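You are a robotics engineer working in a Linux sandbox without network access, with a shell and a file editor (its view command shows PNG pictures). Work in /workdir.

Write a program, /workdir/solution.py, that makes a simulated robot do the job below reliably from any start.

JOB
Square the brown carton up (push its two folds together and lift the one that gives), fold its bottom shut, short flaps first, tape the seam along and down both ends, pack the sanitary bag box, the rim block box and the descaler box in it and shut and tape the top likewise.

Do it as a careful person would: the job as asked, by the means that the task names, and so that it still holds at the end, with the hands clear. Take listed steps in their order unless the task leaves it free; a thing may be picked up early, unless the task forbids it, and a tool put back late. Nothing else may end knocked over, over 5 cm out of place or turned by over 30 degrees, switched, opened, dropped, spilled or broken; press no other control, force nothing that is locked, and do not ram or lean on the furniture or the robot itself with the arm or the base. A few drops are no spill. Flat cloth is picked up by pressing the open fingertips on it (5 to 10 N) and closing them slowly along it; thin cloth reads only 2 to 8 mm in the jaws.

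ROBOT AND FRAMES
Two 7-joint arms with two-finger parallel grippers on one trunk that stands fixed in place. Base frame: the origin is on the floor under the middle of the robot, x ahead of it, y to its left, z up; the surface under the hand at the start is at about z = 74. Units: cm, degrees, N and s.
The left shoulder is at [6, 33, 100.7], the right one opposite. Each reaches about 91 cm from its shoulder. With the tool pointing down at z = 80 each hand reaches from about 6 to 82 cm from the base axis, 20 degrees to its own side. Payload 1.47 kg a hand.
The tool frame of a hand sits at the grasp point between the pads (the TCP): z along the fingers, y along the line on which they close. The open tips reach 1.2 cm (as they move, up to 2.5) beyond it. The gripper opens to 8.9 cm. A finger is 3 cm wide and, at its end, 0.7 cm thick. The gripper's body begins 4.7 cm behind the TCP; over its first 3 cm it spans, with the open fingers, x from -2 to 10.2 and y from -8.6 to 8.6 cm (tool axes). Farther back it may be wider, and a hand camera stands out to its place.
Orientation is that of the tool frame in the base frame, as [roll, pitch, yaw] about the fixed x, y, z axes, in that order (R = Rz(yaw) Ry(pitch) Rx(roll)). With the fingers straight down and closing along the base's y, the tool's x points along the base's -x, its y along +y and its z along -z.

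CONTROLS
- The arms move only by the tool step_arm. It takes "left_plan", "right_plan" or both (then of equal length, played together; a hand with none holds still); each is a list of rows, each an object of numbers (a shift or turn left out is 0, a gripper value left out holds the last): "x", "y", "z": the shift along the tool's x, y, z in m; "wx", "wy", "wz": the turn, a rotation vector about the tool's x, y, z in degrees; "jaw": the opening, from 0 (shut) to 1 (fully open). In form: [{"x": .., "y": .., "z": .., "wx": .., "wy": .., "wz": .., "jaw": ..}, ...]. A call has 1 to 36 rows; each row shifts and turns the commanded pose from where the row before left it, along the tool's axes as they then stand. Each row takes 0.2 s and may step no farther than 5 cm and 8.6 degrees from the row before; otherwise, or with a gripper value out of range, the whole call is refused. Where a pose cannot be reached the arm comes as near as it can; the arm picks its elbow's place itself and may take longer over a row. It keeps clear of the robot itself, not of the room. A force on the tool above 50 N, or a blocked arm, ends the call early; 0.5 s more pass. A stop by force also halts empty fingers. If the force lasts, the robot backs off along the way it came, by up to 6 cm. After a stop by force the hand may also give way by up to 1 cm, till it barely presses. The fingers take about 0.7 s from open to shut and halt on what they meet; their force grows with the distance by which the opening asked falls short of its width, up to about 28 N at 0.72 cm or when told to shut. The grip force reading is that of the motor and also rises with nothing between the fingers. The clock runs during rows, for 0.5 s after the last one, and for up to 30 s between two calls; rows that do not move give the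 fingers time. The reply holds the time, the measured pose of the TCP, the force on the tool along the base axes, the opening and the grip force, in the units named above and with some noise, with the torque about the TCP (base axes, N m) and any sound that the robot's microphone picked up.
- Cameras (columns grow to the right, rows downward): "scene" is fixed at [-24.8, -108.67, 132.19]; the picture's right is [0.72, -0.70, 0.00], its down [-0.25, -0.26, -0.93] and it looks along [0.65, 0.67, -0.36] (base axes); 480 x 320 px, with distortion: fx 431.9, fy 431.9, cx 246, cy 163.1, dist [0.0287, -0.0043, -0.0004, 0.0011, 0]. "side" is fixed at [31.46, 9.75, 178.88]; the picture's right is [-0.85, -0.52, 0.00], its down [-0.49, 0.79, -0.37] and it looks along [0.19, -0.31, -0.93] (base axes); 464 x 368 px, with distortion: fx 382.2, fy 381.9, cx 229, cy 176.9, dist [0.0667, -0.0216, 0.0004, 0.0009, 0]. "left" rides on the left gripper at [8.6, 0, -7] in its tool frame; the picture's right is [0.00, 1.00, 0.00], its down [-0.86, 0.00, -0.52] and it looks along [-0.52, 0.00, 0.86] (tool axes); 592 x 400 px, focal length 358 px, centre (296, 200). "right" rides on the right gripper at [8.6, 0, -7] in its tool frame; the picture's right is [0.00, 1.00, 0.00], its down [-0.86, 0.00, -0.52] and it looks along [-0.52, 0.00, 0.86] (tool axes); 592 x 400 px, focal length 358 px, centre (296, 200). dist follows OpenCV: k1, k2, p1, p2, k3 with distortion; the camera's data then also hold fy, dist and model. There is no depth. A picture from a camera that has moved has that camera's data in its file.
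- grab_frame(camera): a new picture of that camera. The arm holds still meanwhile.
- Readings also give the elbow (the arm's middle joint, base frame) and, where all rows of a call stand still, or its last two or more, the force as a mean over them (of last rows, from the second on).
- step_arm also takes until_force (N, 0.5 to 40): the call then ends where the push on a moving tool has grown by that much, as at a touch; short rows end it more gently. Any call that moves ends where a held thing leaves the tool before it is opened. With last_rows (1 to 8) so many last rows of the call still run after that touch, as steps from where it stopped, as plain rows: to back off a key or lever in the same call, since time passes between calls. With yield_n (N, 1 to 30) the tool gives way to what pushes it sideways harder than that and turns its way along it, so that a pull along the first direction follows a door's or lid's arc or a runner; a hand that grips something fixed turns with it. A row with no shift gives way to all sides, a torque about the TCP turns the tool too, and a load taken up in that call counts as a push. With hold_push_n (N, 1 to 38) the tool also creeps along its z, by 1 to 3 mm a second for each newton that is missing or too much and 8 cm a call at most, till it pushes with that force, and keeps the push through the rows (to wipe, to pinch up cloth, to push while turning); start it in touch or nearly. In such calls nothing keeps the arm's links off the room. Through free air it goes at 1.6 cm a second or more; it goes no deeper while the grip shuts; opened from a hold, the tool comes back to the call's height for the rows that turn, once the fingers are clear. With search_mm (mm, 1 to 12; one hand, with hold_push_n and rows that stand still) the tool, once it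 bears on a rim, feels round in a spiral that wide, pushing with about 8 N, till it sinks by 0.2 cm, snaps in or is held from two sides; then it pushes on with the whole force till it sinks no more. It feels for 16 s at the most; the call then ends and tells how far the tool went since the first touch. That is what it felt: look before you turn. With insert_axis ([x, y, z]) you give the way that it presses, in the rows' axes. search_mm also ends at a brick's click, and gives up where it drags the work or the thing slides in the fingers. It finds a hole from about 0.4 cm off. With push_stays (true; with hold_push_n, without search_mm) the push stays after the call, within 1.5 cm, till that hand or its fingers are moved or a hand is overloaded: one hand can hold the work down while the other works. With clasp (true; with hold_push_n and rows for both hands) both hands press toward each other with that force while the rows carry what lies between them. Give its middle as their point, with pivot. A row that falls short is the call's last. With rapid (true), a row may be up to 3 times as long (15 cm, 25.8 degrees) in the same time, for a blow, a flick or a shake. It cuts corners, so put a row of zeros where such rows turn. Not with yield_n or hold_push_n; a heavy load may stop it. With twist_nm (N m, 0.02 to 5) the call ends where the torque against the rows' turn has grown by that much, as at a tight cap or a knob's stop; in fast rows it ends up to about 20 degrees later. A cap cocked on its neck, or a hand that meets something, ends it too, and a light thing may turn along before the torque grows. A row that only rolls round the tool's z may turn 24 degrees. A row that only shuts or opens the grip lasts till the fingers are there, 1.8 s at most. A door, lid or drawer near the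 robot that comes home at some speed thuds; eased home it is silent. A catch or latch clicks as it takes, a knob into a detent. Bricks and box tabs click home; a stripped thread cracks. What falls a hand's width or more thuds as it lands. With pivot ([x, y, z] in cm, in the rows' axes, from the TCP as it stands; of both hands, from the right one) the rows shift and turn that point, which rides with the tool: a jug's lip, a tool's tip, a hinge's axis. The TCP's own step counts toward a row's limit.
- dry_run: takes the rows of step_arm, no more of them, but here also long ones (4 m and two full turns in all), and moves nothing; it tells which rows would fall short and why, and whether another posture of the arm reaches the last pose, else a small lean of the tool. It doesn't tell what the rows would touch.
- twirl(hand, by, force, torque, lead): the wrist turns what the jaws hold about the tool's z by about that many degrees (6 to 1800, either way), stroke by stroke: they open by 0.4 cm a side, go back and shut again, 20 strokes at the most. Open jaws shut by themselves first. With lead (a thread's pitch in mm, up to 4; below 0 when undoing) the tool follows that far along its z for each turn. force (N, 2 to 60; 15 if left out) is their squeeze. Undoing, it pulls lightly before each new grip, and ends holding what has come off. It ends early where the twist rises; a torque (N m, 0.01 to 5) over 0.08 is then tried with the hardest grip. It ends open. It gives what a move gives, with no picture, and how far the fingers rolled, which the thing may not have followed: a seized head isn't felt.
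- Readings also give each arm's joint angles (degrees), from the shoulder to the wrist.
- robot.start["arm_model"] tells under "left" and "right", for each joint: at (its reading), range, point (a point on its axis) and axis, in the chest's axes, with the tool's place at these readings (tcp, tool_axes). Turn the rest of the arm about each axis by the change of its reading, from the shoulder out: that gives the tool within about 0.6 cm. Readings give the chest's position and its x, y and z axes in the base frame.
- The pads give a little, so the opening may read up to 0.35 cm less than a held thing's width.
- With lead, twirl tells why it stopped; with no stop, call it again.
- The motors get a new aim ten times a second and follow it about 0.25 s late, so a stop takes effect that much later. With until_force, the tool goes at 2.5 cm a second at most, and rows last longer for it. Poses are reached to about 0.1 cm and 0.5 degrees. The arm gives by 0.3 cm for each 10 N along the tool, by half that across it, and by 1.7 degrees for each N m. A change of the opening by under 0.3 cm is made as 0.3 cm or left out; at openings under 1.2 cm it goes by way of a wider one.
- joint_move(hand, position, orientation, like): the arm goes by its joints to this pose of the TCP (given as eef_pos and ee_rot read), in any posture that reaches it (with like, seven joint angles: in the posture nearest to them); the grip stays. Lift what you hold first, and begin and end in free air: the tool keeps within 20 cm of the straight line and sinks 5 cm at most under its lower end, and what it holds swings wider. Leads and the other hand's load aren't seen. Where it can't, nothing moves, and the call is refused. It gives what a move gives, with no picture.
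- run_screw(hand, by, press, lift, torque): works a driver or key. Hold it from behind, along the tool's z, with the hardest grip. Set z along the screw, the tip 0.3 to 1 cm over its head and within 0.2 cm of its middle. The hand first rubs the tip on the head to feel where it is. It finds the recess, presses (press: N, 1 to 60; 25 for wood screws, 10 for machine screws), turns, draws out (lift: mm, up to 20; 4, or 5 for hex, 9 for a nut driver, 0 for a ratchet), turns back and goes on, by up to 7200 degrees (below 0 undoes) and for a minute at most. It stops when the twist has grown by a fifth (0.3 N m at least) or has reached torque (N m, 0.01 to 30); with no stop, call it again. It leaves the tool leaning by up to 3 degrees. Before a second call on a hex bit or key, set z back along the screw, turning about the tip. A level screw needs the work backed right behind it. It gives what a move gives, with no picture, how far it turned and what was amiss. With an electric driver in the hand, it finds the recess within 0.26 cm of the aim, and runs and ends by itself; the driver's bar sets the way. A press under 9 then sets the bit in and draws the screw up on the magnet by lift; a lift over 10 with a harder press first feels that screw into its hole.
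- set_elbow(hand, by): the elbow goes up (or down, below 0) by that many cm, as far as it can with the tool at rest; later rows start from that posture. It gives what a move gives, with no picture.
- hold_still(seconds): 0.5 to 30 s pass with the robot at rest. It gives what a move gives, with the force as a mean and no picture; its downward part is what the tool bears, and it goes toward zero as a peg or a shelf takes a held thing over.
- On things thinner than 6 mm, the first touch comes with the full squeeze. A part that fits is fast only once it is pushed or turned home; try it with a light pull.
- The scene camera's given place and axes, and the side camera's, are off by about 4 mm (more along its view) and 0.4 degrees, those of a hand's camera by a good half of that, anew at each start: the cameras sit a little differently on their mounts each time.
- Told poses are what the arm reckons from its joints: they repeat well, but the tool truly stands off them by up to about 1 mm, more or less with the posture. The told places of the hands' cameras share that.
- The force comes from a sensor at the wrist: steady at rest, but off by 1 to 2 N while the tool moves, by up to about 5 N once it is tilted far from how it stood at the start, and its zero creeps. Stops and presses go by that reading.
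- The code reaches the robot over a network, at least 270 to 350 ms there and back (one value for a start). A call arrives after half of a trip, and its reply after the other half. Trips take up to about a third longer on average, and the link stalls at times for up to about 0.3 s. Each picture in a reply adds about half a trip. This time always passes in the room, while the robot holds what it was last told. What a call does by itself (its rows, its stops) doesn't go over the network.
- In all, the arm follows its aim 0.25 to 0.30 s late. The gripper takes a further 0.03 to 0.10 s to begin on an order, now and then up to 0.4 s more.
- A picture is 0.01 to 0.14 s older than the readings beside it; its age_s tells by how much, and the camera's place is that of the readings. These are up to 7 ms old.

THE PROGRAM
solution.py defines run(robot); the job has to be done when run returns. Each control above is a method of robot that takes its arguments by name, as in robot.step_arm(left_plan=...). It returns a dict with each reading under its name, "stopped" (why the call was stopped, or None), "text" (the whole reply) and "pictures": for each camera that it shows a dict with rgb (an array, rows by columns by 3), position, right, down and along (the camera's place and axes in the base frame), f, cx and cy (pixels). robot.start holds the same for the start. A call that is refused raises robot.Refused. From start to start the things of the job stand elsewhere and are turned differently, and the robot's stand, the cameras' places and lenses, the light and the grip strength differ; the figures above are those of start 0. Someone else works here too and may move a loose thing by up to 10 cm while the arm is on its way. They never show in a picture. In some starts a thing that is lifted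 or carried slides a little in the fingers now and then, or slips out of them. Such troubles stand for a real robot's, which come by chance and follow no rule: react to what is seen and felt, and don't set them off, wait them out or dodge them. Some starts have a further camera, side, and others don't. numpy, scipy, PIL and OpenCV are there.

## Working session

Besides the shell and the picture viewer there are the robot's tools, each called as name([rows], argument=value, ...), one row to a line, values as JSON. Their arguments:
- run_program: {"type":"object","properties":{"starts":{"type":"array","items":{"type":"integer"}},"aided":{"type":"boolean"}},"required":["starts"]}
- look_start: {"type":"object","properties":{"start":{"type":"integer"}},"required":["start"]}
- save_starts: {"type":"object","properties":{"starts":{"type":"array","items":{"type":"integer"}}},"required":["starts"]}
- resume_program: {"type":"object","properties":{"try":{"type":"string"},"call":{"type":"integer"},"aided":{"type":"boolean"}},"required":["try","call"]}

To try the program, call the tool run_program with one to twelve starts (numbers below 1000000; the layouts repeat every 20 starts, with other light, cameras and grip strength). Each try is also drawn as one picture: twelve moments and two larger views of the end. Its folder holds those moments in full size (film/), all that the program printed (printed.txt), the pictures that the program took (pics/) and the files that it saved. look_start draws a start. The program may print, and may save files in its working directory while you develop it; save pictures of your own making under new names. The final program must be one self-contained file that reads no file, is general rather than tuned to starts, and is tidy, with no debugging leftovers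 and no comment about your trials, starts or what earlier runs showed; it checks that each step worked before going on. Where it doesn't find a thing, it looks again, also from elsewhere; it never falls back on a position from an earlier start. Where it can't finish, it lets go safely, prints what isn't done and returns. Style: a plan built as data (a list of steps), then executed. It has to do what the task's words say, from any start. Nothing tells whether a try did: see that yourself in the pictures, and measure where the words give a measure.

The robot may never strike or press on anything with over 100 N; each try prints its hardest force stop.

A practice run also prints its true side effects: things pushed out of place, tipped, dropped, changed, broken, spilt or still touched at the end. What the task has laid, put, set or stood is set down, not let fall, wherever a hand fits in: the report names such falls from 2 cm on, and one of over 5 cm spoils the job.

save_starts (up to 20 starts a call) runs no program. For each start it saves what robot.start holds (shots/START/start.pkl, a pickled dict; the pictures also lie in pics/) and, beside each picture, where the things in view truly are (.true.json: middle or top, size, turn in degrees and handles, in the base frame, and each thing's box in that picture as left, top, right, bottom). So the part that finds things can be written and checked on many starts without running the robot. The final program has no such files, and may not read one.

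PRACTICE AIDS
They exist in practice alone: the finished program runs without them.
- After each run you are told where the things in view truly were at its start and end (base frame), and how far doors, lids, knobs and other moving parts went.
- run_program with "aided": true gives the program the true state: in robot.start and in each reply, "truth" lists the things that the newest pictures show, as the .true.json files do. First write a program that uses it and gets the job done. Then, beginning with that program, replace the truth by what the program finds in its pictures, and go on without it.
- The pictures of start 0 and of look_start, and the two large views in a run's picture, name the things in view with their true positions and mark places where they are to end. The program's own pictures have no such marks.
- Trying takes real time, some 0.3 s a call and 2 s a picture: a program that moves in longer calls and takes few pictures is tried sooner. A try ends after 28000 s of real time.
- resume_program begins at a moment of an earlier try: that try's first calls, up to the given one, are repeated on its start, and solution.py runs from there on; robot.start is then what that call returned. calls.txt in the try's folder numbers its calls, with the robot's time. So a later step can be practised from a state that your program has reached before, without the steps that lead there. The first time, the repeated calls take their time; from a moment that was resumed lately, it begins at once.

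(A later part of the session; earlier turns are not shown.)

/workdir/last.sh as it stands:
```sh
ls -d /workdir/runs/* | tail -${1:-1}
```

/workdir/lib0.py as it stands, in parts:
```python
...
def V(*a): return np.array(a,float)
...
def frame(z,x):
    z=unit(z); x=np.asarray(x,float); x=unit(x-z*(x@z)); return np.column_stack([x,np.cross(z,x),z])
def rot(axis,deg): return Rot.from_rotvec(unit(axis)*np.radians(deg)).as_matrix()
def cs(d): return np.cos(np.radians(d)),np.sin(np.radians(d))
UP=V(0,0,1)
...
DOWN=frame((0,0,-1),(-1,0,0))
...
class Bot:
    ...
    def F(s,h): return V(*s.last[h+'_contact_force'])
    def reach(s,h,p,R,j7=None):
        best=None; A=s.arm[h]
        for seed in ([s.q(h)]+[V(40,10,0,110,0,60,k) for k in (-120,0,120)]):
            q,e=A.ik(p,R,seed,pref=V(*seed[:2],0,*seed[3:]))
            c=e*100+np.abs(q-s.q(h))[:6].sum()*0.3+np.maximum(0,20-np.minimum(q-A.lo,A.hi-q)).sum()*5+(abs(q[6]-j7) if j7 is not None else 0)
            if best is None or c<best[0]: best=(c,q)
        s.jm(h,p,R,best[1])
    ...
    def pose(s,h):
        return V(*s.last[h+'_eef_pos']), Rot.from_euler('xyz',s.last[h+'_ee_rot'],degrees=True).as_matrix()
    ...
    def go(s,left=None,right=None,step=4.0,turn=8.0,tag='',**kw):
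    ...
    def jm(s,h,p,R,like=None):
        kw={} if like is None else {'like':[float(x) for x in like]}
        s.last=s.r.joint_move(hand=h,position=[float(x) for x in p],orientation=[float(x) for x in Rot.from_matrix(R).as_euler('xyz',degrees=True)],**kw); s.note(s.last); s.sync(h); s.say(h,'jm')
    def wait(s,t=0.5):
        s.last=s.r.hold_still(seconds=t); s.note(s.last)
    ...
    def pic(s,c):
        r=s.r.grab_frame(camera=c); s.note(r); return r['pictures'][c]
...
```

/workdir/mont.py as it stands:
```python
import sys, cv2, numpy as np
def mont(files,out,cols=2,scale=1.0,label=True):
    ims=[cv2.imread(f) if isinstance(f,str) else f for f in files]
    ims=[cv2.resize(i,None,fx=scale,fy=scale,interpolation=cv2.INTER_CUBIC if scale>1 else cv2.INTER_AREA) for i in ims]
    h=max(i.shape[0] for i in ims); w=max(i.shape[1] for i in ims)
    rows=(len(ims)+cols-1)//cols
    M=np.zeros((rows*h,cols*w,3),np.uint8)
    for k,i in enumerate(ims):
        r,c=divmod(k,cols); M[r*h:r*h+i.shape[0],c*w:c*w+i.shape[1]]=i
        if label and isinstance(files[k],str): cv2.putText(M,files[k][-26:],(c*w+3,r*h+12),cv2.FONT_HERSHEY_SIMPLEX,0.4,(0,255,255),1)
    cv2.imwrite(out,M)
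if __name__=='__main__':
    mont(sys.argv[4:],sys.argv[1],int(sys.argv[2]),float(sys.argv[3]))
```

run_program(starts=[0], aided=true)

```text
start 0: the program ran to its end; ended at 28 s after 18 calls; force stops 1, the hardest at 50 N; side effects: none; picture: runs/005_start0/film.png
truly, at the start (base frame, cm): brown carton middle [48.3, -17.5, 74.2], turned -81.0 degrees; sanitary bag box middle [64.4, 13.7, 75.4], turned -170.0 degrees; brown carton inside top [43.9, -18.2, 82.8], turned -81.0 degrees; rim block box middle [39.8, 13.3, 76.0], turned -159.0 degrees; descaler box middle [51.5, 14.5, 76.3], turned -100.0 degrees; brown carton left bottom flap middle [38.8, -15.5, 74.9], turned to 0.0 degrees (shut 90.0, open 0.0); brown carton front bottom flap middle [39.0, -19.0, 74.2], turned to 0.0 degrees (shut 90.0, open 0.0); brown carton left wall middle [47.7, -14.0, 74.9], turned to 2.0 degrees (shut 90.0, open 0.0); brown carton left top flap middle [56.6, -12.6, 74.9], turned to 0.0 degrees (shut 90.0, open 0.0); brown carton back bottom flap middle [41.7, -35.8, 75.2], turned to 0.0 degrees (shut 90.0, open 0.0); brown carton back wall middle [51.0, -34.3, 75.2], turned to 178.0 degrees (shut 90.0, open 0.0); brown carton front top flap middle [57.5, -16.0, 74.2], turned to 0.0 degrees (shut 90.0, open 0.0); brown carton right bottom flap middle [42.7, -39.2, 74.5], turned to -0.0 degrees (shut 90.0, open 0.0); brown carton right wall middle [51.6, -37.7, 74.5], turned to 2.0 degrees (shut 90.0, open 0.0); brown carton back top flap middle [60.3, -32.7, 75.2], turned to 0.0 degrees (shut 90.0, open 0.0)
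truly, at the end (base frame, cm): brown carton middle [48.3, -17.3, 74.2], turned -81.0 degrees; sanitary bag box middle [64.4, 13.7, 75.4], turned -170.0 degrees; brown carton inside top [43.9, -18.0, 82.8], turned -81.0 degrees; rim block box middle [39.8, 13.3, 76.0], turned -159.0 degrees; descaler box middle [51.5, 14.5, 76.3], turned -100.0 degrees; brown carton left wall middle [47.8, -13.8, 74.9], turned to 2.0 degrees (shut 90.0, open 0.0); red tape gun middle [55.9, -52.8, 76.9], turned -9.0 degrees; brown carton right wall middle [51.5, -37.6, 74.5], turned to 2.0 degrees (shut 90.0, open 0.0); brown carton left bottom flap middle [38.9, -15.2, 74.9], turned to 0.0 degrees (shut 90.0, open 0.0); brown carton right bottom flap middle [42.6, -38.9, 74.5], turned to -0.0 degrees (shut 90.0, open 0.0); brown carton left top flap middle [56.7, -12.4, 74.9], turned to 0.0 degrees (shut 90.0, open 0.0); brown carton back wall middle [51.0, -34.1, 75.2], turned to 178.0 degrees (shut 90.0, open 0.0); brown carton front bottom flap middle [39.0, -18.8, 74.2], turned to 0.0 degrees (shut 90.0, open 0.0); brown carton back bottom flap middle [41.7, -35.5, 75.2], turned to 0.0 degrees (shut 90.0, open 0.0); brown carton front top flap middle [57.6, -15.8, 74.2], turned to 0.0 degrees (shut 90.0, open 0.0); brown carton back top flap middle [60.2, -32.6, 75.2], turned to 0.0 degrees (shut 90.0, open 0.0)
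truly, parts that move: brown carton left bottom flap turns from 90 (shut) to 0 (open) degrees: 0 at the start, 0 to 0 on the way, 0 at the end; brown carton front bottom flap turns from 90 (shut) to 0 (open) degrees: 0 at the start, 0 to 0 on the way, 0 at the end; brown carton left wall turns from 90 (shut) to 0 (open) degrees: 2 at the start, 2 to 2 on the way, 2 at the end; brown carton left top flap turns from 90 (shut) to 0 (open) degrees: 0 at the start, 0 to 0 on the way, 0 at the end; brown carton back bottom flap turns from 90 (shut) to 0 (open) degrees: 0 at the start, 0 to 0 on the way, 0 at the end; brown carton back wall turns from 90 (shut) to 0 (open) degrees: 178 at the start, 178 to 178 on the way, 178 at the end; brown carton front top flap turns from 90 (shut) to 0 (open) degrees: 0 at the start, 0 to 0 on the way, 0 at the end; brown carton right bottom flap turns from 90 (shut) to 0 (open) degrees: -0 at the start, -0 to -0 on the way, -0 at the end
in row 5 (right hand): the force on the tool passed its limit 
t=16.0 R  err=0.92/0.6 p=[51.21, -48.59, 77.52] F=[0.2, 0.1, -0.3] w=4.43 q=[6, 22, -25, 125, 16, 35, 49] STOP=stopped in row 5 (right hand): the force on the tool passed its limit 
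t=18.5 L  err=0.07/0.4 p=[45.94, -3.52, 77.54] F=[-0.3, -0.1, -0.4] w=4.48 q=[43, 29, -1, 111, 0, 39, 141]
t=18.5 R  err=0.11/0.2 p=[51.09, -48.49, 77.55] F=[-0.3, 0.2, 0.4] w=4.43 q=[7, 21, -25, 126, 16, 34, 50]
   #  [48.3, -17.5, 74.2] -81.0 0 wall [2.0, 2.0] b:0,0,0,0 t:0,?,0,0
t=19.6 L  err=0.07/0.4 p=[46.0, -3.82, 77.56] F=[0.2, -0.3, -0.3] w=4.48 q=[43, 29, -1, 110, 0, 39, 141]
t=19.6 R  err=0.09/0.2 p=[51.12, -48.33, 77.56] F=[-0.1, 0.0, 0.2] w=4.43 q=[7, 21, -25, 126, 16, 34, 50]
   #  [48.3, -17.5, 74.2] -81.0 0 wall [2.0, 2.0] b:0,0,0,0 t:0,?,0,0
t=20.6 L  err=0.05/0.4 p=[46.11, -4.07, 77.6] F=[-0.2, -0.3, -0.2] w=4.48 q=[43, 29, -1, 110, 0, 40, 141]
t=20.6 R  err=0.09/0.2 p=[51.12, -48.35, 77.58] F=[0.0, -0.1, 0.0] w=4.43 q=[7, 21, -25, 126, 16, 34, 50]
   #  [48.3, -17.5, 74.2] -81.0 0 wall [2.0, 2.0] b:0,0,0,0 t:0,?,0,0
t=21.7 L  err=0.04/0.4 p=[46.1, -4.36, 77.57] F=[0.0, 0.1, -0.2] w=4.48 q=[44, 30, -1, 109, 0, 40, 141]
t=21.7 R  err=0.08/0.2 p=[51.1, -48.16, 77.57] F=[-0.2, -0.1, 0.2] w=4.43 q=[7, 21, -25, 126, 16, 34, 51]
   #  [48.3, -17.5, 74.2] -81.0 0 wall [2.0, 2.0] b:0,0,0,0 t:0,?,0,0
t=22.8 L  err=0.09/0.4 p=[46.19, -4.74, 77.59] F=[0.1, -0.5, -0.4] w=4.48 q=[44, 30, -1, 108, 0, 40, 141]
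t=22.8 R  err=0.10/0.2 p=[51.09, -48.04, 77.59] F=[0.0, 0.0, 0.2] w=4.43 q=[7, 21, -25, 126, 16, 34, 51]
   #  [48.3, -17.5, 74.2] -81.0 0 wall [2.0, 2.0] b:0,0,0,0 t:0,?,0,0
t=23.8 L  err=0.07/0.4 p=[46.22, -5.03, 77.55] F=[0.0, 0.1, -0.4] w=4.48 q=[44, 30, -1, 108, 0, 40, 142]
t=23.8 R  err=0.10/0.2 p=[51.04, -47.97, 77.57] F=[-0.1, -0.2, 0.0] w=4.43 q=[7, 21, -25, 127, 16, 34, 51]
   #  [48.3, -17.5, 74.2] -81.0 0 wall [2.0, 2.0] b:0,0,0,0 t:0,?,0,0
t=24.9 L  err=0.04/0.4 p=[46.31, -5.25, 77.57] F=[-0.3, -0.2, -0.6] w=4.48 q=[44, 31, -1, 107, 0, 41, 142]
t=24.9 R  err=0.07/0.2 p=[51.04, -47.89, 77.56] F=[-0.4, -0.5, 0.2] w=4.43 q=[7, 21, -25, 127, 16, 34, 51]
   #  [48.3, -17.4, 74.2] -81.0 0 wall [2.0, 2.0] b:0,0,0,0 t:0,?,0,0
t=26.0 L  err=0.05/0.4 p=[46.3, -5.58, 77.58] F=[-0.2, -0.1, -0.3] w=4.48 q=[44, 31, -1, 107, 0, 41, 142]
t=26.0 R  err=0.11/0.2 p=[51.04, -47.74, 77.6] F=[-0.1, -0.5, 0.0] w=4.43 q=[8, 21, -25, 127, 16, 34, 51]
   #  [48.3, -17.3, 74.2] -81.0 0 wall [2.0, 2.0] b:0,0,0,0 t:0,?,0,0
```

```bash
cd /workdir; cat > pv.sh <<'E'
# pv.sh cols scale [skip-first-N]  : montage of the last run's pictures
D=$(sh /workdir/last.sh); python3 /workdir/mont.py /workdir/v/a.png $1 $2 $(ls $D/pics/*.png | grep -v '/000_' | tail -n +${3:-1})
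E
sh pv.sh 3 0.8; head -8 $(sh last.sh)/printed.txt
```

```text
t=2.0 L  err=0.05/0.0 p=[39.95, 15.01, 99.99] F=[0.2, -0.2, -0.3] w=4.48 q=[35, -17, -6, 129, -2, 68, -150]
t=2.0 R  err=0.09/0.2 p=[44.92, -35.04, 99.98] F=[-0.3, 0.1, -0.1] w=4.43 q=[71, -39, -59, 126, -33, 78, -153]
t=8.7 L jm p=[46.0, -2.84, 94.0] F=[-0.1, -0.1, -0.2] w=4.48 q=[43, 14, -1, 103, 0, 62, 140]
t=13.9 R jm p=[51.24, -48.71, 93.98] F=[-0.2, -0.2, 0.0] w=4.43 q=[11, 3, -31, 117, 2, 58, 60]
t=16.0 L  err=1.00/0.4 p=[45.95, -3.18, 77.55] F=[0.2, 0.1, -0.7] w=4.48 q=[43, 28, -1, 112, 1, 39, 140] STOP=stopped in row 5 (right hand): the force on the tool passed its limit 
t=16.0 R  err=0.92/0.6 p=[51.21, -48.59, 77.52] F=[0.2, 0.1, -0.3] w=4.43 q=[6, 22, -25, 125, 16, 35, 49] STOP=stopped in row 5 (right hand): the force on the tool passed its limit 
t=18.5 L  err=0.07/0.4 p=[45.94, -3.52, 77.54] F=[-0.3, -0.1, -0.4] w=4.48 q=[43, 29, -1, 111, 0, 39, 141]
t=18.5 R  err=0.11/0.2 p=[51.09, -48.49, 77.55] F=[-0.3, 0.2, 0.4] w=4.43 q=[7, 21, -25, 126, 16, 34, 50]
```

View /workdir/v/a.png

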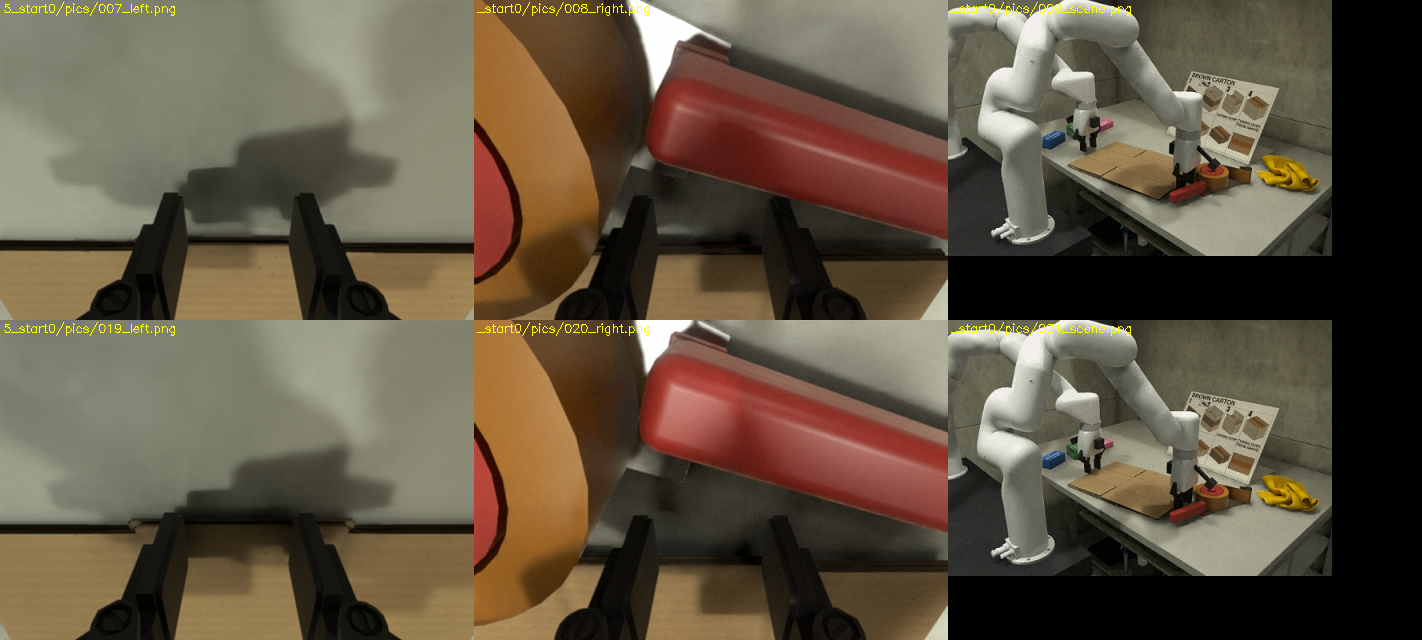

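```bash
cd /workdir; cat > t.py <<'E'
def run(robot):
    b=Bot(robot); b.quiet=True
    c=V(*b.T['brown carton']['centre']); c[2]=74; e=V(*cs(b.T['brown carton']['yaw']),0); a=np.cross(UP,e)
    RL=frame(-UP,-e); RR=frame(-UP,e)
    lf=c-12.35*e; rf=c+29.3*e
    b.go(left=(V(40,15,100),DOWN,0.5),right=(V(45,-35,100),DOWN,0.5))
    b.reach('left',lf-2.5*e+20*UP,RL); b.reach('right',rf+2*e+20*UP,RR)
    b.go(left=(lf-2.2*e+2.55*UP,RL),right=(rf+2.2*e+2.6*UP,RR))
    def rep(): print('L',(b.pose('left')[0]-c)@e+0,b.F('left'),'R',((b.pose('right')[0]-c)@e).round(2),b.pose('right')[0][2],b.F('right'),b.T['left wall']['now'],b.T['brown carton']['centre'],b.T['brown carton']['tilt'])
    for k in range(10):
        b.go(left=(b.cmd['left'][0]+0.15*e,RL),right=(b.cmd['right'][0]-0.15*e,RR)); rep()
        if abs(b.F('right')@e)>8: break
    for k in range(8):
        b.go(right=(b.cmd['right'][0]-(0.03+0.03*k)*e+0.5*UP,RR)); rep()
    b.pic('left'); b.pic('right'); b.pic('scene')
E
cat lib0.py t.py > solution.py
```

```text
(no output)
```

run_program(starts=[1], aided=true)

```text
start 1: the program ran to its end; ended at 36 s after 25 calls; force stops 0; side effects: stock carton is still touched; stock carton right is still touched; stock carton left is still touched; picture: runs/006_start1/film.png
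truly, at the start (base frame, cm): brown carton middle [47.6, -11.6, 74.2], turned -108.0 degrees; sanitary bag box middle [58.8, 11.9, 75.4], turned 88.0 degrees; brown carton inside top [43.4, -10.2, 82.8], turned -108.0 degrees; rim block box middle [33.9, 16.1, 76.0], turned 83.0 degrees; descaler box middle [44.2, 9.6, 76.3], turned 77.0 degrees; brown carton left bottom flap middle [40.2, -5.4, 74.9], turned to 0.0 degrees (shut 90.0, open 0.0); brown carton back wall middle [42.4, -27.7, 75.2], turned to 178.0 degrees (shut 90.0, open 0.0); brown carton left wall middle [48.7, -8.2, 74.9], turned to 2.0 degrees (shut 90.0, open 0.0); brown carton back bottom flap middle [33.4, -24.8, 75.2], turned to 0.0 degrees (shut 90.0, open 0.0); brown carton back top flap middle [51.3, -30.6, 75.2], turned to 0.0 degrees (shut 90.0, open 0.0); brown carton front bottom flap middle [38.7, -8.7, 74.2], turned to 0.0 degrees (shut 90.0, open 0.0); brown carton left top flap middle [57.3, -11.0, 74.9], turned to 0.0 degrees (shut 90.0, open 0.0); brown carton front top flap middle [56.6, -14.5, 74.2], turned to 0.0 degrees (shut 90.0, open 0.0); red tape gun middle [50.7, -53.5, 76.9], turned -4.0 degrees
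truly, at the end (base frame, cm): brown carton middle [47.9, -10.9, 75.3], turned -108.0 degrees; sanitary bag box middle [58.8, 11.9, 75.4], turned 88.0 degrees; brown carton inside top [44.0, -8.8, 84.0], turned -108.0 degrees; rim block box middle [33.9, 16.1, 76.0], turned 83.0 degrees; descaler box middle [44.2, 9.6, 76.3], turned 77.0 degrees; brown carton left wall middle [49.1, -7.6, 75.7], turned to 2.0 degrees (shut 90.0, open 0.0); brown carton right wall middle [41.6, -30.3, 77.6], turned to 2.0 degrees (shut 90.0, open 0.0); brown carton left top flap middle [57.6, -10.4, 75.7], turned to 0.0 degrees (shut 90.0, open 0.0); brown carton left bottom flap middle [40.5, -4.7, 75.7], turned to 0.0 degrees (shut 90.0, open 0.0); brown carton right top flap middle [50.1, -33.1, 77.6], turned to -0.0 degrees (shut 90.0, open 0.0); brown carton back wall middle [42.7, -26.9, 77.9], turned to 178.0 degrees (shut 90.0, open 0.0); brown carton right bottom flap middle [33.0, -27.5, 77.6], turned to -0.0 degrees (shut 90.0, open 0.0); brown carton front top flap middle [56.9, -13.9, 75.3], turned to 0.0 degrees (shut 90.0, open 0.0); brown carton front bottom flap middle [39.0, -8.0, 75.3], turned to 0.0 degrees (shut 90.0, open 0.0); brown carton back top flap middle [51.6, -29.8, 77.9], turned to 0.0 degrees (shut 90.0, open 0.0); brown carton back bottom flap middle [33.8, -24.0, 77.9], turned to 0.0 degrees (shut 90.0, open 0.0)
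truly, parts that move: brown carton left bottom flap turns from 90 (shut) to 0 (open) degrees: 0 at the start, 0 to 0 on the way, 0 at the end; brown carton back wall turns from 90 (shut) to 0 (open) degrees: 178 at the start, 178 to 178 on the way, 178 at the end; brown carton left wall turns from 90 (shut) to 0 (open) degrees: 2 at the start, 2 to 2 on the way, 2 at the end; brown carton back bottom flap turns from 90 (shut) to 0 (open) degrees: 0 at the start, 0 to 0 on the way, 0 at the end; brown carton back top flap turns from 90 (shut) to 0 (open) degrees: 0 at the start, 0 to 0 on the way, 0 at the end; brown carton front bottom flap turns from 90 (shut) to 0 (open) degrees: 0 at the start, 0 to 0 on the way, 0 at the end; brown carton left top flap turns from 90 (shut) to 0 (open) degrees: 0 at the start, 0 to 0 on the way, 0 at the end; brown carton front top flap turns from 90 (shut) to 0 (open) degrees: 0 at the start, 0 to 0 on the way, 0 at the end
L -14.384858601891107 [-0.1  0.2 -0.2] R 31.34 76.67 [0.1 0.3 0. ] 2.0 [47.6, -11.6, 74.2] 0
L -14.281202606425454 [-0.1  0.  -0.4] R 31.26 76.69 [0.1 0.1 0. ] 2.0 [47.6, -11.6, 74.2] 0
L -14.106922263548576 [-0.1  0.3 -0.5] R 31.07 76.69 [0.  0.  0.2] 2.0 [47.6, -11.6, 74.2] 0
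L -13.989945366981111 [-0.3  0.2 -0.3] R 30.98 76.66 [0.  0.1 0.1] 2.0 [47.6, -11.6, 74.2] 0
L -13.78095298872788 [-0.2  0.2 -0.3] R 30.75 76.66 [ 0.2 -0.1  0.1] 2.0 [47.6, -11.6, 74.2] 0
L -13.696318123588128 [-0.2  0.2 -0.2] R 30.63 76.66 [0.1 0.  0.2] 2.0 [47.6, -11.6, 74.2] 0
L -13.5187075554358 [0.  1.2 0.1] R 30.53 76.66 [-0.3 -1.8  0.6] 2.0 [47.6, -11.6, 74.2] 0
L -13.546999195592951 [0.3 3.6 0.3] R 30.49 76.67 [-0.7 -3.2  0.7] 2.0 [47.6, -11.6, 74.2] 0
L -13.63853456661531 [1.4 5.8 0.4] R 30.41 76.66 [-2.  -6.5  1.1] 2.0 [47.7, -11.5, 74.2] 0
L -13.653985416334057 [1.4 7.1 0.6] R 30.39 76.66 [-2.2 -7.8  1.2] 2.0 [47.7, -11.5, 74.2] 0
L -13.698448072205068 [2.2 8.2 0.8] R 30.35 77.06 [-2.2 -8.3 -0.5] 2.0 [47.7, -11.4, 74.3] 1
L -13.730069937637671 [2.2 8.6 0.9] R 30.28 77.58 [-2.  -9.2 -0.4] 2.0 [47.8, -11.4, 74.4] 1
L -13.729829882305967 [2.2 9.1 1.1] R 30.23 78.05 [-2.5 -9.7 -0.4] 2.0 [47.8, -11.4, 74.6] 2
L -13.764541917682319 [2.2 9.5 1.3] R 30.17 78.58 [ -2.8 -10.1  -0.2] 2.0 [47.8, -11.3, 74.7] 3
L -13.84989694881718 [ 2.5 10.2  1.2] R 30.07 79.05 [ -2.9 -11.2   0.1] 2.0 [47.8, -11.3, 74.9] 3
L -13.957363280221694 [ 2.8 11.4  1.4] R 29.91 79.6 [ -3.5 -12.6   0.5] 2.0 [47.9, -11.2, 75.0] 4
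L -14.099541647002562 [ 3.3 13.   1.5] R 29.71 80.12 [ -3.9 -14.4   0.8] 2.0 [47.9, -11.0, 75.2] 5
L -14.162785377867769 [ 3.4 13.7  1.6] R 29.59 80.61 [ -4.4 -15.8   0.8] 2.0 [47.9, -10.9, 75.3] 6
```

```bash
cd /workdir; cat runs/006_start1/calls.txt | sed -n '12,20p'; cat > t.py <<'E'
def run(robot):
    b=Bot(robot); b.quiet=True; b.pic('scene'); b.pic('side')
    c=V(47.6,-11.6,74); e=V(*cs(-108),0); a=np.cross(UP,e)
    RL=frame(-UP,-e); RR=frame(-UP,e)
    def rep(): print('L',((b.pose('left')[0]-c)@e).round(2),b.F('left'),'R',((b.pose('right')[0]-c)@e).round(2),b.pose('right')[0][2],b.F('right'),b.T['left wall']['now'],b.T['brown carton']['centre'],b.T['brown carton']['tilt'])
    cl,cr=b.cmd['left'][0],b.cmd['right'][0]
    for k in range(24):
        cl=cl+0.3*e; cr=cr-0.3*e
        b.go(left=(cl,RL),right=(cr,RR)); rep()
        if abs(b.F('right')@e)>44 or b.T['left wall']['now']>6: break
    b.pic('left'); b.pic('right'); b.pic('scene')
E
cat lib0.py t.py > solution.py
```

```text
12 23.8 s step_arm
13 24.9 s step_arm
14 25.9 s step_arm
15 27.0 s step_arm
16 28.1 s step_arm
17 29.1 s step_arm
18 30.3 s step_arm
19 31.3 s step_arm
20 32.4 s step_arm
```

resume_program(try="006_start1", call=17, aided=true)

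```text
start 1: the program ran to its end; ended at 36 s after 9 calls; force stops 0; side effects: stock carton is still touched; stock carton right is still touched; stock carton back is still touched; stock carton left is still touched; picture: runs/007_start1/film.png
truly, at the start (base frame, cm): brown carton middle [47.6, -11.6, 74.2], turned -108.0 degrees; sanitary bag box middle [58.8, 11.9, 75.4], turned 88.0 degrees; brown carton inside top [43.4, -10.2, 82.8], turned -108.0 degrees; rim block box middle [33.9, 16.1, 76.0], turned 83.0 degrees; descaler box middle [44.2, 9.6, 76.3], turned 77.0 degrees; brown carton left bottom flap middle [40.2, -5.4, 74.9], turned to 0.0 degrees (shut 90.0, open 0.0); brown carton back wall middle [42.4, -27.7, 75.2], turned to 178.0 degrees (shut 90.0, open 0.0); brown carton left wall middle [48.7, -8.2, 74.9], turned to 2.0 degrees (shut 90.0, open 0.0); brown carton back bottom flap middle [33.4, -24.8, 75.2], turned to 0.0 degrees (shut 90.0, open 0.0); brown carton back top flap middle [51.3, -30.6, 75.2], turned to 0.0 degrees (shut 90.0, open 0.0); brown carton front bottom flap middle [38.7, -8.7, 74.2], turned to 0.0 degrees (shut 90.0, open 0.0); brown carton left top flap middle [57.3, -11.0, 74.9], turned to 0.0 degrees (shut 90.0, open 0.0); brown carton front top flap middle [56.6, -14.5, 74.2], turned to 0.0 degrees (shut 90.0, open 0.0); red tape gun middle [50.7, -53.5, 76.9], turned -4.0 degrees
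truly, at the end (base frame, cm): brown carton middle [48.0, -11.1, 74.2], turned -108.0 degrees; sanitary bag box middle [58.8, 11.9, 75.4], turned 88.0 degrees; brown carton inside top [43.7, -9.6, 82.8], turned -108.0 degrees; rim block box middle [33.9, 16.1, 76.0], turned 83.0 degrees; descaler box middle [44.2, 9.6, 76.3], turned 77.0 degrees; brown carton left wall middle [49.1, -7.7, 75.5], turned to 6.6 degrees (shut 90.0, open 0.0); brown carton right wall middle [41.5, -30.5, 75.2], turned to 6.6 degrees (shut 90.0, open 0.0); brown carton left top flap middle [57.6, -10.5, 75.5], turned to 0.0 degrees (shut 90.0, open 0.0); brown carton left bottom flap middle [40.6, -4.8, 75.5], turned to 0.0 degrees (shut 90.0, open 0.0); brown carton back wall middle [42.6, -27.1, 76.5], turned to 173.4 degrees (shut 90.0, open 0.0); brown carton right top flap middle [50.0, -33.3, 75.2], turned to -0.0 degrees (shut 90.0, open 0.0); brown carton right bottom flap middle [33.0, -27.6, 75.2], turned to -0.0 degrees (shut 90.0, open 0.0); brown carton back top flap middle [51.5, -30.0, 76.5], turned to 0.0 degrees (shut 90.0, open 0.0); brown carton back bottom flap middle [33.7, -24.1, 76.5], turned to 0.0 degrees (shut 90.0, open 0.0); brown carton front top flap middle [56.9, -14.0, 74.2], turned to -0.0 degrees (shut 90.0, open 0.0); brown carton front bottom flap middle [39.1, -8.1, 74.2], turned to 0.0 degrees (shut 90.0, open 0.0)
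truly, parts that move: brown carton left bottom flap turns from 90 (shut) to 0 (open) degrees: 0 at the start, 0 to 0 on the way, 0 at the end; brown carton back wall turns from 90 (shut) to 0 (open) degrees: 178 at the start, 173.4 to 178 on the way, 173.4 at the end; brown carton left wall turns from 90 (shut) to 0 (open) degrees: 2 at the start, 2 to 6.6 on the way, 6.6 at the end; brown carton back bottom flap turns from 90 (shut) to 0 (open) degrees: 0 at the start, 0 to 0 on the way, 0 at the end; brown carton back top flap turns from 90 (shut) to 0 (open) degrees: 0 at the start, 0 to 0 on the way, 0 at the end; brown carton front bottom flap turns from 90 (shut) to 0 (open) degrees: 0 at the start, 0 to 0 on the way, 0 at the end; brown carton left top flap turns from 90 (shut) to 0 (open) degrees: 0 at the start, 0 to 0 on the way, 0 at the end; brown carton front top flap turns from 90 (shut) to 0 (open) degrees: 0 at the start, 0 to 0 on the way, -0 at the end
L -13.85 [ 2.9 12.3  1.5] R 30.12 78.09 [ -3.  -13.1  -0.1] 2.0 [47.8, -11.3, 74.6] 2
L -13.93 [ 4.3 17.6  2.7] R 30.03 78.11 [ -5.  -18.8  -0.1] 2.0 [47.9, -11.2, 74.6] 2
L -14.02 [ 5.  22.2  3.3] R 29.94 78.09 [ -6.5 -22.9   0.2] 2.0 [47.9, -11.1, 74.6] 2
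L -14.1 [ 6.6 25.7  4. ] R 29.78 78.05 [ -7.3 -26.4   1.1] 6.6 [48.0, -11.1, 74.2] 0
```

```bash
cd /workdir; cat > t.py <<'E'
def run(robot):
    b=Bot(robot); b.quiet=True; b.pic('scene'); b.pic('side')
    c=V(47.6,-11.6,74); e=V(*cs(-108),0); a=np.cross(UP,e)
    RL=frame(-UP,-e); RR=frame(-UP,e)
    def rep(t=''): print(t,'L',((b.pose('left')[0]-c)@e).round(2),b.F('left'),'R',((b.pose('right')[0]-c)@e).round(2),b.pose('right')[0][2],b.F('right'),b.T['left wall']['now'],b.T['brown carton']['centre'],b.T['brown carton']['tilt'])
    def R_(th,out=0): 
        C,S=cs(th); return (c+e*(12+17.3*C+0.35*S+1.2+out)+UP*(max(0.3,0.35+17*S-1.5)+2.35),RR)
    def L_(th):
        lean=np.clip((th-50)*0.7,0,32); R=rot(a,lean)@RL
        if (R[:,2]@e)<0: R=rot(a,-lean)@RL
        return (c+e*(-12.35)+UP*0.25-R@V(-1.2,0,2.35)+UP*2.4*np.sin(np.radians(lean)),R)
    b.go(left=(b.cmd['left'][0],RL),right=R_(12)); rep(12)
    last=12
    for th in (20,45,70,90,100,110):
        ts=np.linspace(last,th,int((th-last)/4)+2)[1:]
        b.go(left=[L_(t) for t in ts],right=[R_(t) for t in ts]); rep(th)
        if th>=45:
            b.go(right=R_(th,5)); rep('  rel'); b.wait(3); rep('  3s')
            b.go(right=R_(th),step=1)
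        last=th
    b.go(right=R_(110,12)); rep('  rel')
    b.pic('left'); b.pic('right'); b.pic('scene')
E
cat lib0.py t.py > solution.py
```

```text
(no output)
```

resume_program(try="007_start1", call=23, aided=true)

```text
start 1: the program ran to its end; ended at 86 s after 28 calls; force stops 1, the hardest at 50 N; side effects: none; picture: runs/008_start1/film.png
truly, at the start (base frame, cm): brown carton middle [47.6, -11.6, 74.2], turned -108.0 degrees; sanitary bag box middle [58.8, 11.9, 75.4], turned 88.0 degrees; brown carton inside top [43.4, -10.2, 82.8], turned -108.0 degrees; rim block box middle [33.9, 16.1, 76.0], turned 83.0 degrees; descaler box middle [44.2, 9.6, 76.3], turned 77.0 degrees; brown carton left bottom flap middle [40.2, -5.4, 74.9], turned to 0.0 degrees (shut 90.0, open 0.0); brown carton back wall middle [42.4, -27.7, 75.2], turned to 178.0 degrees (shut 90.0, open 0.0); brown carton left wall middle [48.7, -8.2, 74.9], turned to 2.0 degrees (shut 90.0, open 0.0); brown carton back bottom flap middle [33.4, -24.8, 75.2], turned to 0.0 degrees (shut 90.0, open 0.0); brown carton back top flap middle [51.3, -30.6, 75.2], turned to 0.0 degrees (shut 90.0, open 0.0); brown carton front bottom flap middle [38.7, -8.7, 74.2], turned to 0.0 degrees (shut 90.0, open 0.0); brown carton left top flap middle [57.3, -11.0, 74.9], turned to 0.0 degrees (shut 90.0, open 0.0); brown carton front top flap middle [56.6, -14.5, 74.2], turned to 0.0 degrees (shut 90.0, open 0.0); red tape gun middle [50.7, -53.5, 76.9], turned -4.0 degrees
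truly, at the end (base frame, cm): brown carton middle [47.4, -12.0, 74.2], turned -107.0 degrees; sanitary bag box middle [58.8, 11.9, 75.4], turned 88.0 degrees; brown carton inside top [43.1, -10.7, 82.8], turned -107.0 degrees; rim block box middle [33.9, 16.1, 76.0], turned 83.0 degrees; descaler box middle [44.2, 9.6, 76.3], turned 77.0 degrees; brown carton left wall middle [48.5, -8.6, 75.8], turned to 8.7 degrees (shut 90.0, open 0.0); brown carton back wall middle [42.3, -28.1, 77.1], turned to 171.3 degrees (shut 90.0, open 0.0); brown carton left top flap middle [57.0, -11.3, 75.8], turned to 0.0 degrees (shut 90.0, open 0.0); brown carton left bottom flap middle [39.9, -5.9, 75.8], turned to 0.1 degrees (shut 90.0, open 0.0); brown carton back bottom flap middle [33.4, -25.2, 77.1], turned to 0.2 degrees (shut 90.0, open 0.0); brown carton back top flap middle [51.3, -30.9, 77.1], turned to 0.2 degrees (shut 90.0, open 0.0); brown carton front top flap middle [56.3, -14.9, 74.2], turned to 0.1 degrees (shut 90.0, open 0.0); brown carton front bottom flap middle [38.4, -9.2, 74.2], turned to 0.1 degrees (shut 90.0, open 0.0); red tape gun middle [50.7, -53.5, 76.9], turned -4.0 degrees; carton leaflet middle [85.5, -29.7, 87.3], turned -88.0 degrees
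truly, parts that move: brown carton left bottom flap turns from 90 (shut) to 0 (open) degrees: 0 at the start, 0 to 0.1 on the way, 0.1 at the end; brown carton back wall turns from 90 (shut) to 0 (open) degrees: 178 at the start, 142.8 to 178 on the way, 171.3 at the end; brown carton left wall turns from 90 (shut) to 0 (open) degrees: 2 at the start, 2 to 37.2 on the way, 8.7 at the end; brown carton back bottom flap turns from 90 (shut) to 0 (open) degrees: 0 at the start, 0 to 0.2 on the way, 0.2 at the end; brown carton back top flap turns from 90 (shut) to 0 (open) degrees: 0 at the start, 0 to 0.2 on the way, 0.2 at the end; brown carton front bottom flap turns from 90 (shut) to 0 (open) degrees: 0 at the start, 0 to 0.1 on the way, 0.1 at the end; brown carton left top flap turns from 90 (shut) to 0 (open) degrees: 0 at the start, 0 to 0 on the way, 0 at the end; brown carton front top flap turns from 90 (shut) to 0 (open) degrees: 0 at the start, 0 to 0.1 on the way, 0.1 at the end
12 L -13.93 [ 6.1 23.5  3. ] R 29.95 78.81 [ -5.3 -21.1   1.7] 9.4 [47.9, -11.3, 74.2] 0
20 L -13.81 [ 8.3 27.3  2.6] R 29.53 81.31 [ -6.8 -26.7   5.8] 18.1 [47.7, -11.4, 74.2] 0
45 L -13.36 [ 0.6  0.7 -1. ] R 26.53 86.6 [-0.8 -2.2  0. ] 37.2 [47.5, -11.9, 75.3] 5
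  rel L -13.23 [ 0.1  0.  -0.3] R 30.59 87.29 [ 0.1 -0.1 -0.1] 8.7 [47.4, -12.0, 74.2] 0
  3s L -13.25 [ 0.   0.  -0.2] R 30.59 87.29 [-0.1  0.  -0.1] 8.7 [47.4, -12.0, 74.2] 0
70 L -13.96 [ 0.1  0.1 -0.3] R 19.36 91.23 [ 0.1 -0.1 -0.2] 8.7 [47.4, -12.0, 74.2] 0
  rel L -13.97 [ 0.1  0.1 -0.2] R 24.38 91.22 [ 0.2  0.  -0.3] 8.7 [47.4, -12.0, 74.2] 0
  3s L -14.0 [ 0.1  0.  -0.2] R 24.38 91.22 [ 0.3  0.1 -0.1] 8.7 [47.4, -12.0, 74.2] 0
90 L -14.42 [ 0.   0.  -0.1] R 13.47 92.24 [0.2 0.  0. ] 8.7 [47.4, -12.0, 74.2] 0
  rel L -14.41 [ 0.  -0.2 -0.2] R 18.57 92.23 [ 0.2 -0.1 -0.1] 8.7 [47.4, -12.0, 74.2] 0
  3s L -14.47 [ 0.   0.1 -0.1] R 18.51 92.24 [ 0.1  0.  -0.1] 8.7 [47.4, -12.0, 74.2] 0
100 L -14.52 [ 0.2  0.4 -0.5] R 10.41 92.06 [ 0.1  0.1 -0.1] 8.7 [47.4, -12.0, 74.2] 0
  rel L -14.55 [ 0.2  0.4 -0.4] R 15.51 91.99 [ 0.  -0.2 -0.4] 8.7 [47.4, -12.0, 74.2] 0
  3s L -14.55 [ 0.2  0.4 -0.3] R 15.47 92.01 [-0.1  0.  -0.2] 8.7 [47.4, -12.0, 74.2] 0
110 L -14.55 [ 0.1  0.3 -0.3] R 7.55 91.25 [ 0.2 -0.1  0. ] 8.7 [47.4, -12.0, 74.2] 0
  rel L -14.56 [ 0.1  0.4 -0.7] R 12.49 91.22 [ 0.   0.  -0.3] 8.7 [47.4, -12.0, 74.2] 0
  3s L -14.54 [ 0.2  0.3 -0.3] R 12.55 91.28 [-0.1 -0.1  0. ] 8.7 [47.4, -12.0, 74.2] 0
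  rel L -14.56 [ 0.1  0.2 -0.1] R 19.44 91.26 [ 0.  -0.1  0.2] 8.7 [47.4, -12.0, 74.2] 0
```

```bash
cd /workdir; sh pv.sh 3 0.8 3
```

```text
(no output)
```

View /workdir/v/a.png

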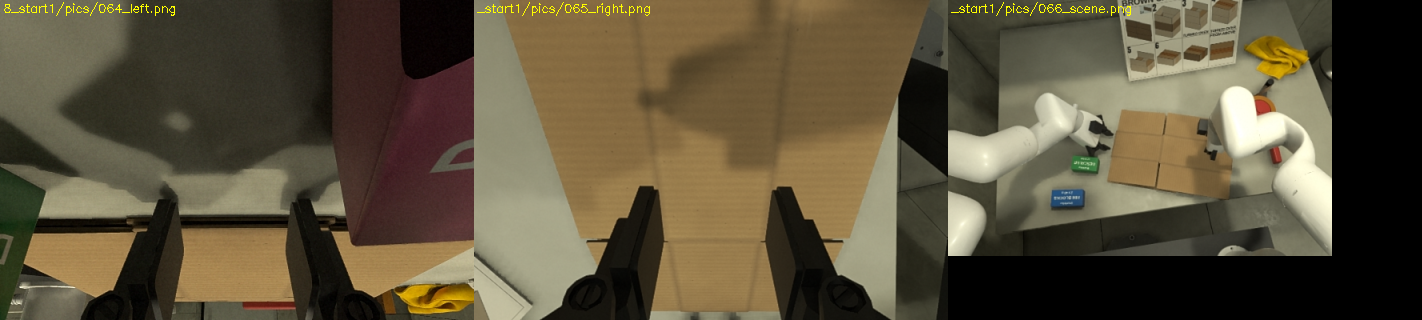

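```bash
cd /workdir
cat > bp.py <<'E'
import json,numpy as np
def cam(f): 
    d=json.load(open(f)); return {k:(np.array(v) if isinstance(v,list) else v) for k,v in d.items()}
def bp(c,u,v,z):
    d=c['along']+c['right']*(u-c['cx'])/c['f']+c['down']*(v-c['cy'])/c['f']; return c['position']+d*(z-c['position'][2])/d[2]
E
python3 - <<'E'
from bp import *
import cv2
np.set_printoptions(precision=2,suppress=True)
D='runs/003_start0/pics/'
g=np.array([55.7,-52.7]); a=np.radians(-9); u=np.array([np.cos(a),np.sin(a)]); v=np.array([-u[1],u[0]])
# rectified top view in gun frame at z=79.7
outs=[]
for f,z in (('004_right',78.7),('006_right',79.7)):
    c=cam(D+f+'.json'); im=cv2.imread(D+f+'.png')
    U,Vv=np.meshgrid(np.arange(-17,17,1/30),np.arange(8,-8,-1/30))
    P=np.stack([g[0]+U*u[0]+Vv*v[0],g[1]+U*u[1]+Vv*v[1],z+0*U],-1)-c['position']
    x=c['cx']+c['f']*(P@c['right'])/(P@c['along']); y=c['cy']+c['f']*(P@c['down'])/(P@c['along'])
    o=cv2.remap(im,x.astype('f4'),y.astype('f4'),cv2.INTER_CUBIC)
    for k in range(-16,17,2): cv2.line(o,((k+17)*30,0),((k+17)*30,8),(0,255,255)); cv2.putText(o,str(k),((k+17)*30-8,20),0,0.4,(255,0,0))
    for k in range(-6,8,2): cv2.line(o,(1010,(8-k)*30),(1020,(8-k)*30),(0,255,255)); cv2.putText(o,str(k),(990,(8-k)*30+4),0,0.4,(255,0,0))
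    outs.append(o)
cv2.imwrite('v/a.png',np.vstack(outs))
E
```

```text
(no output)
```

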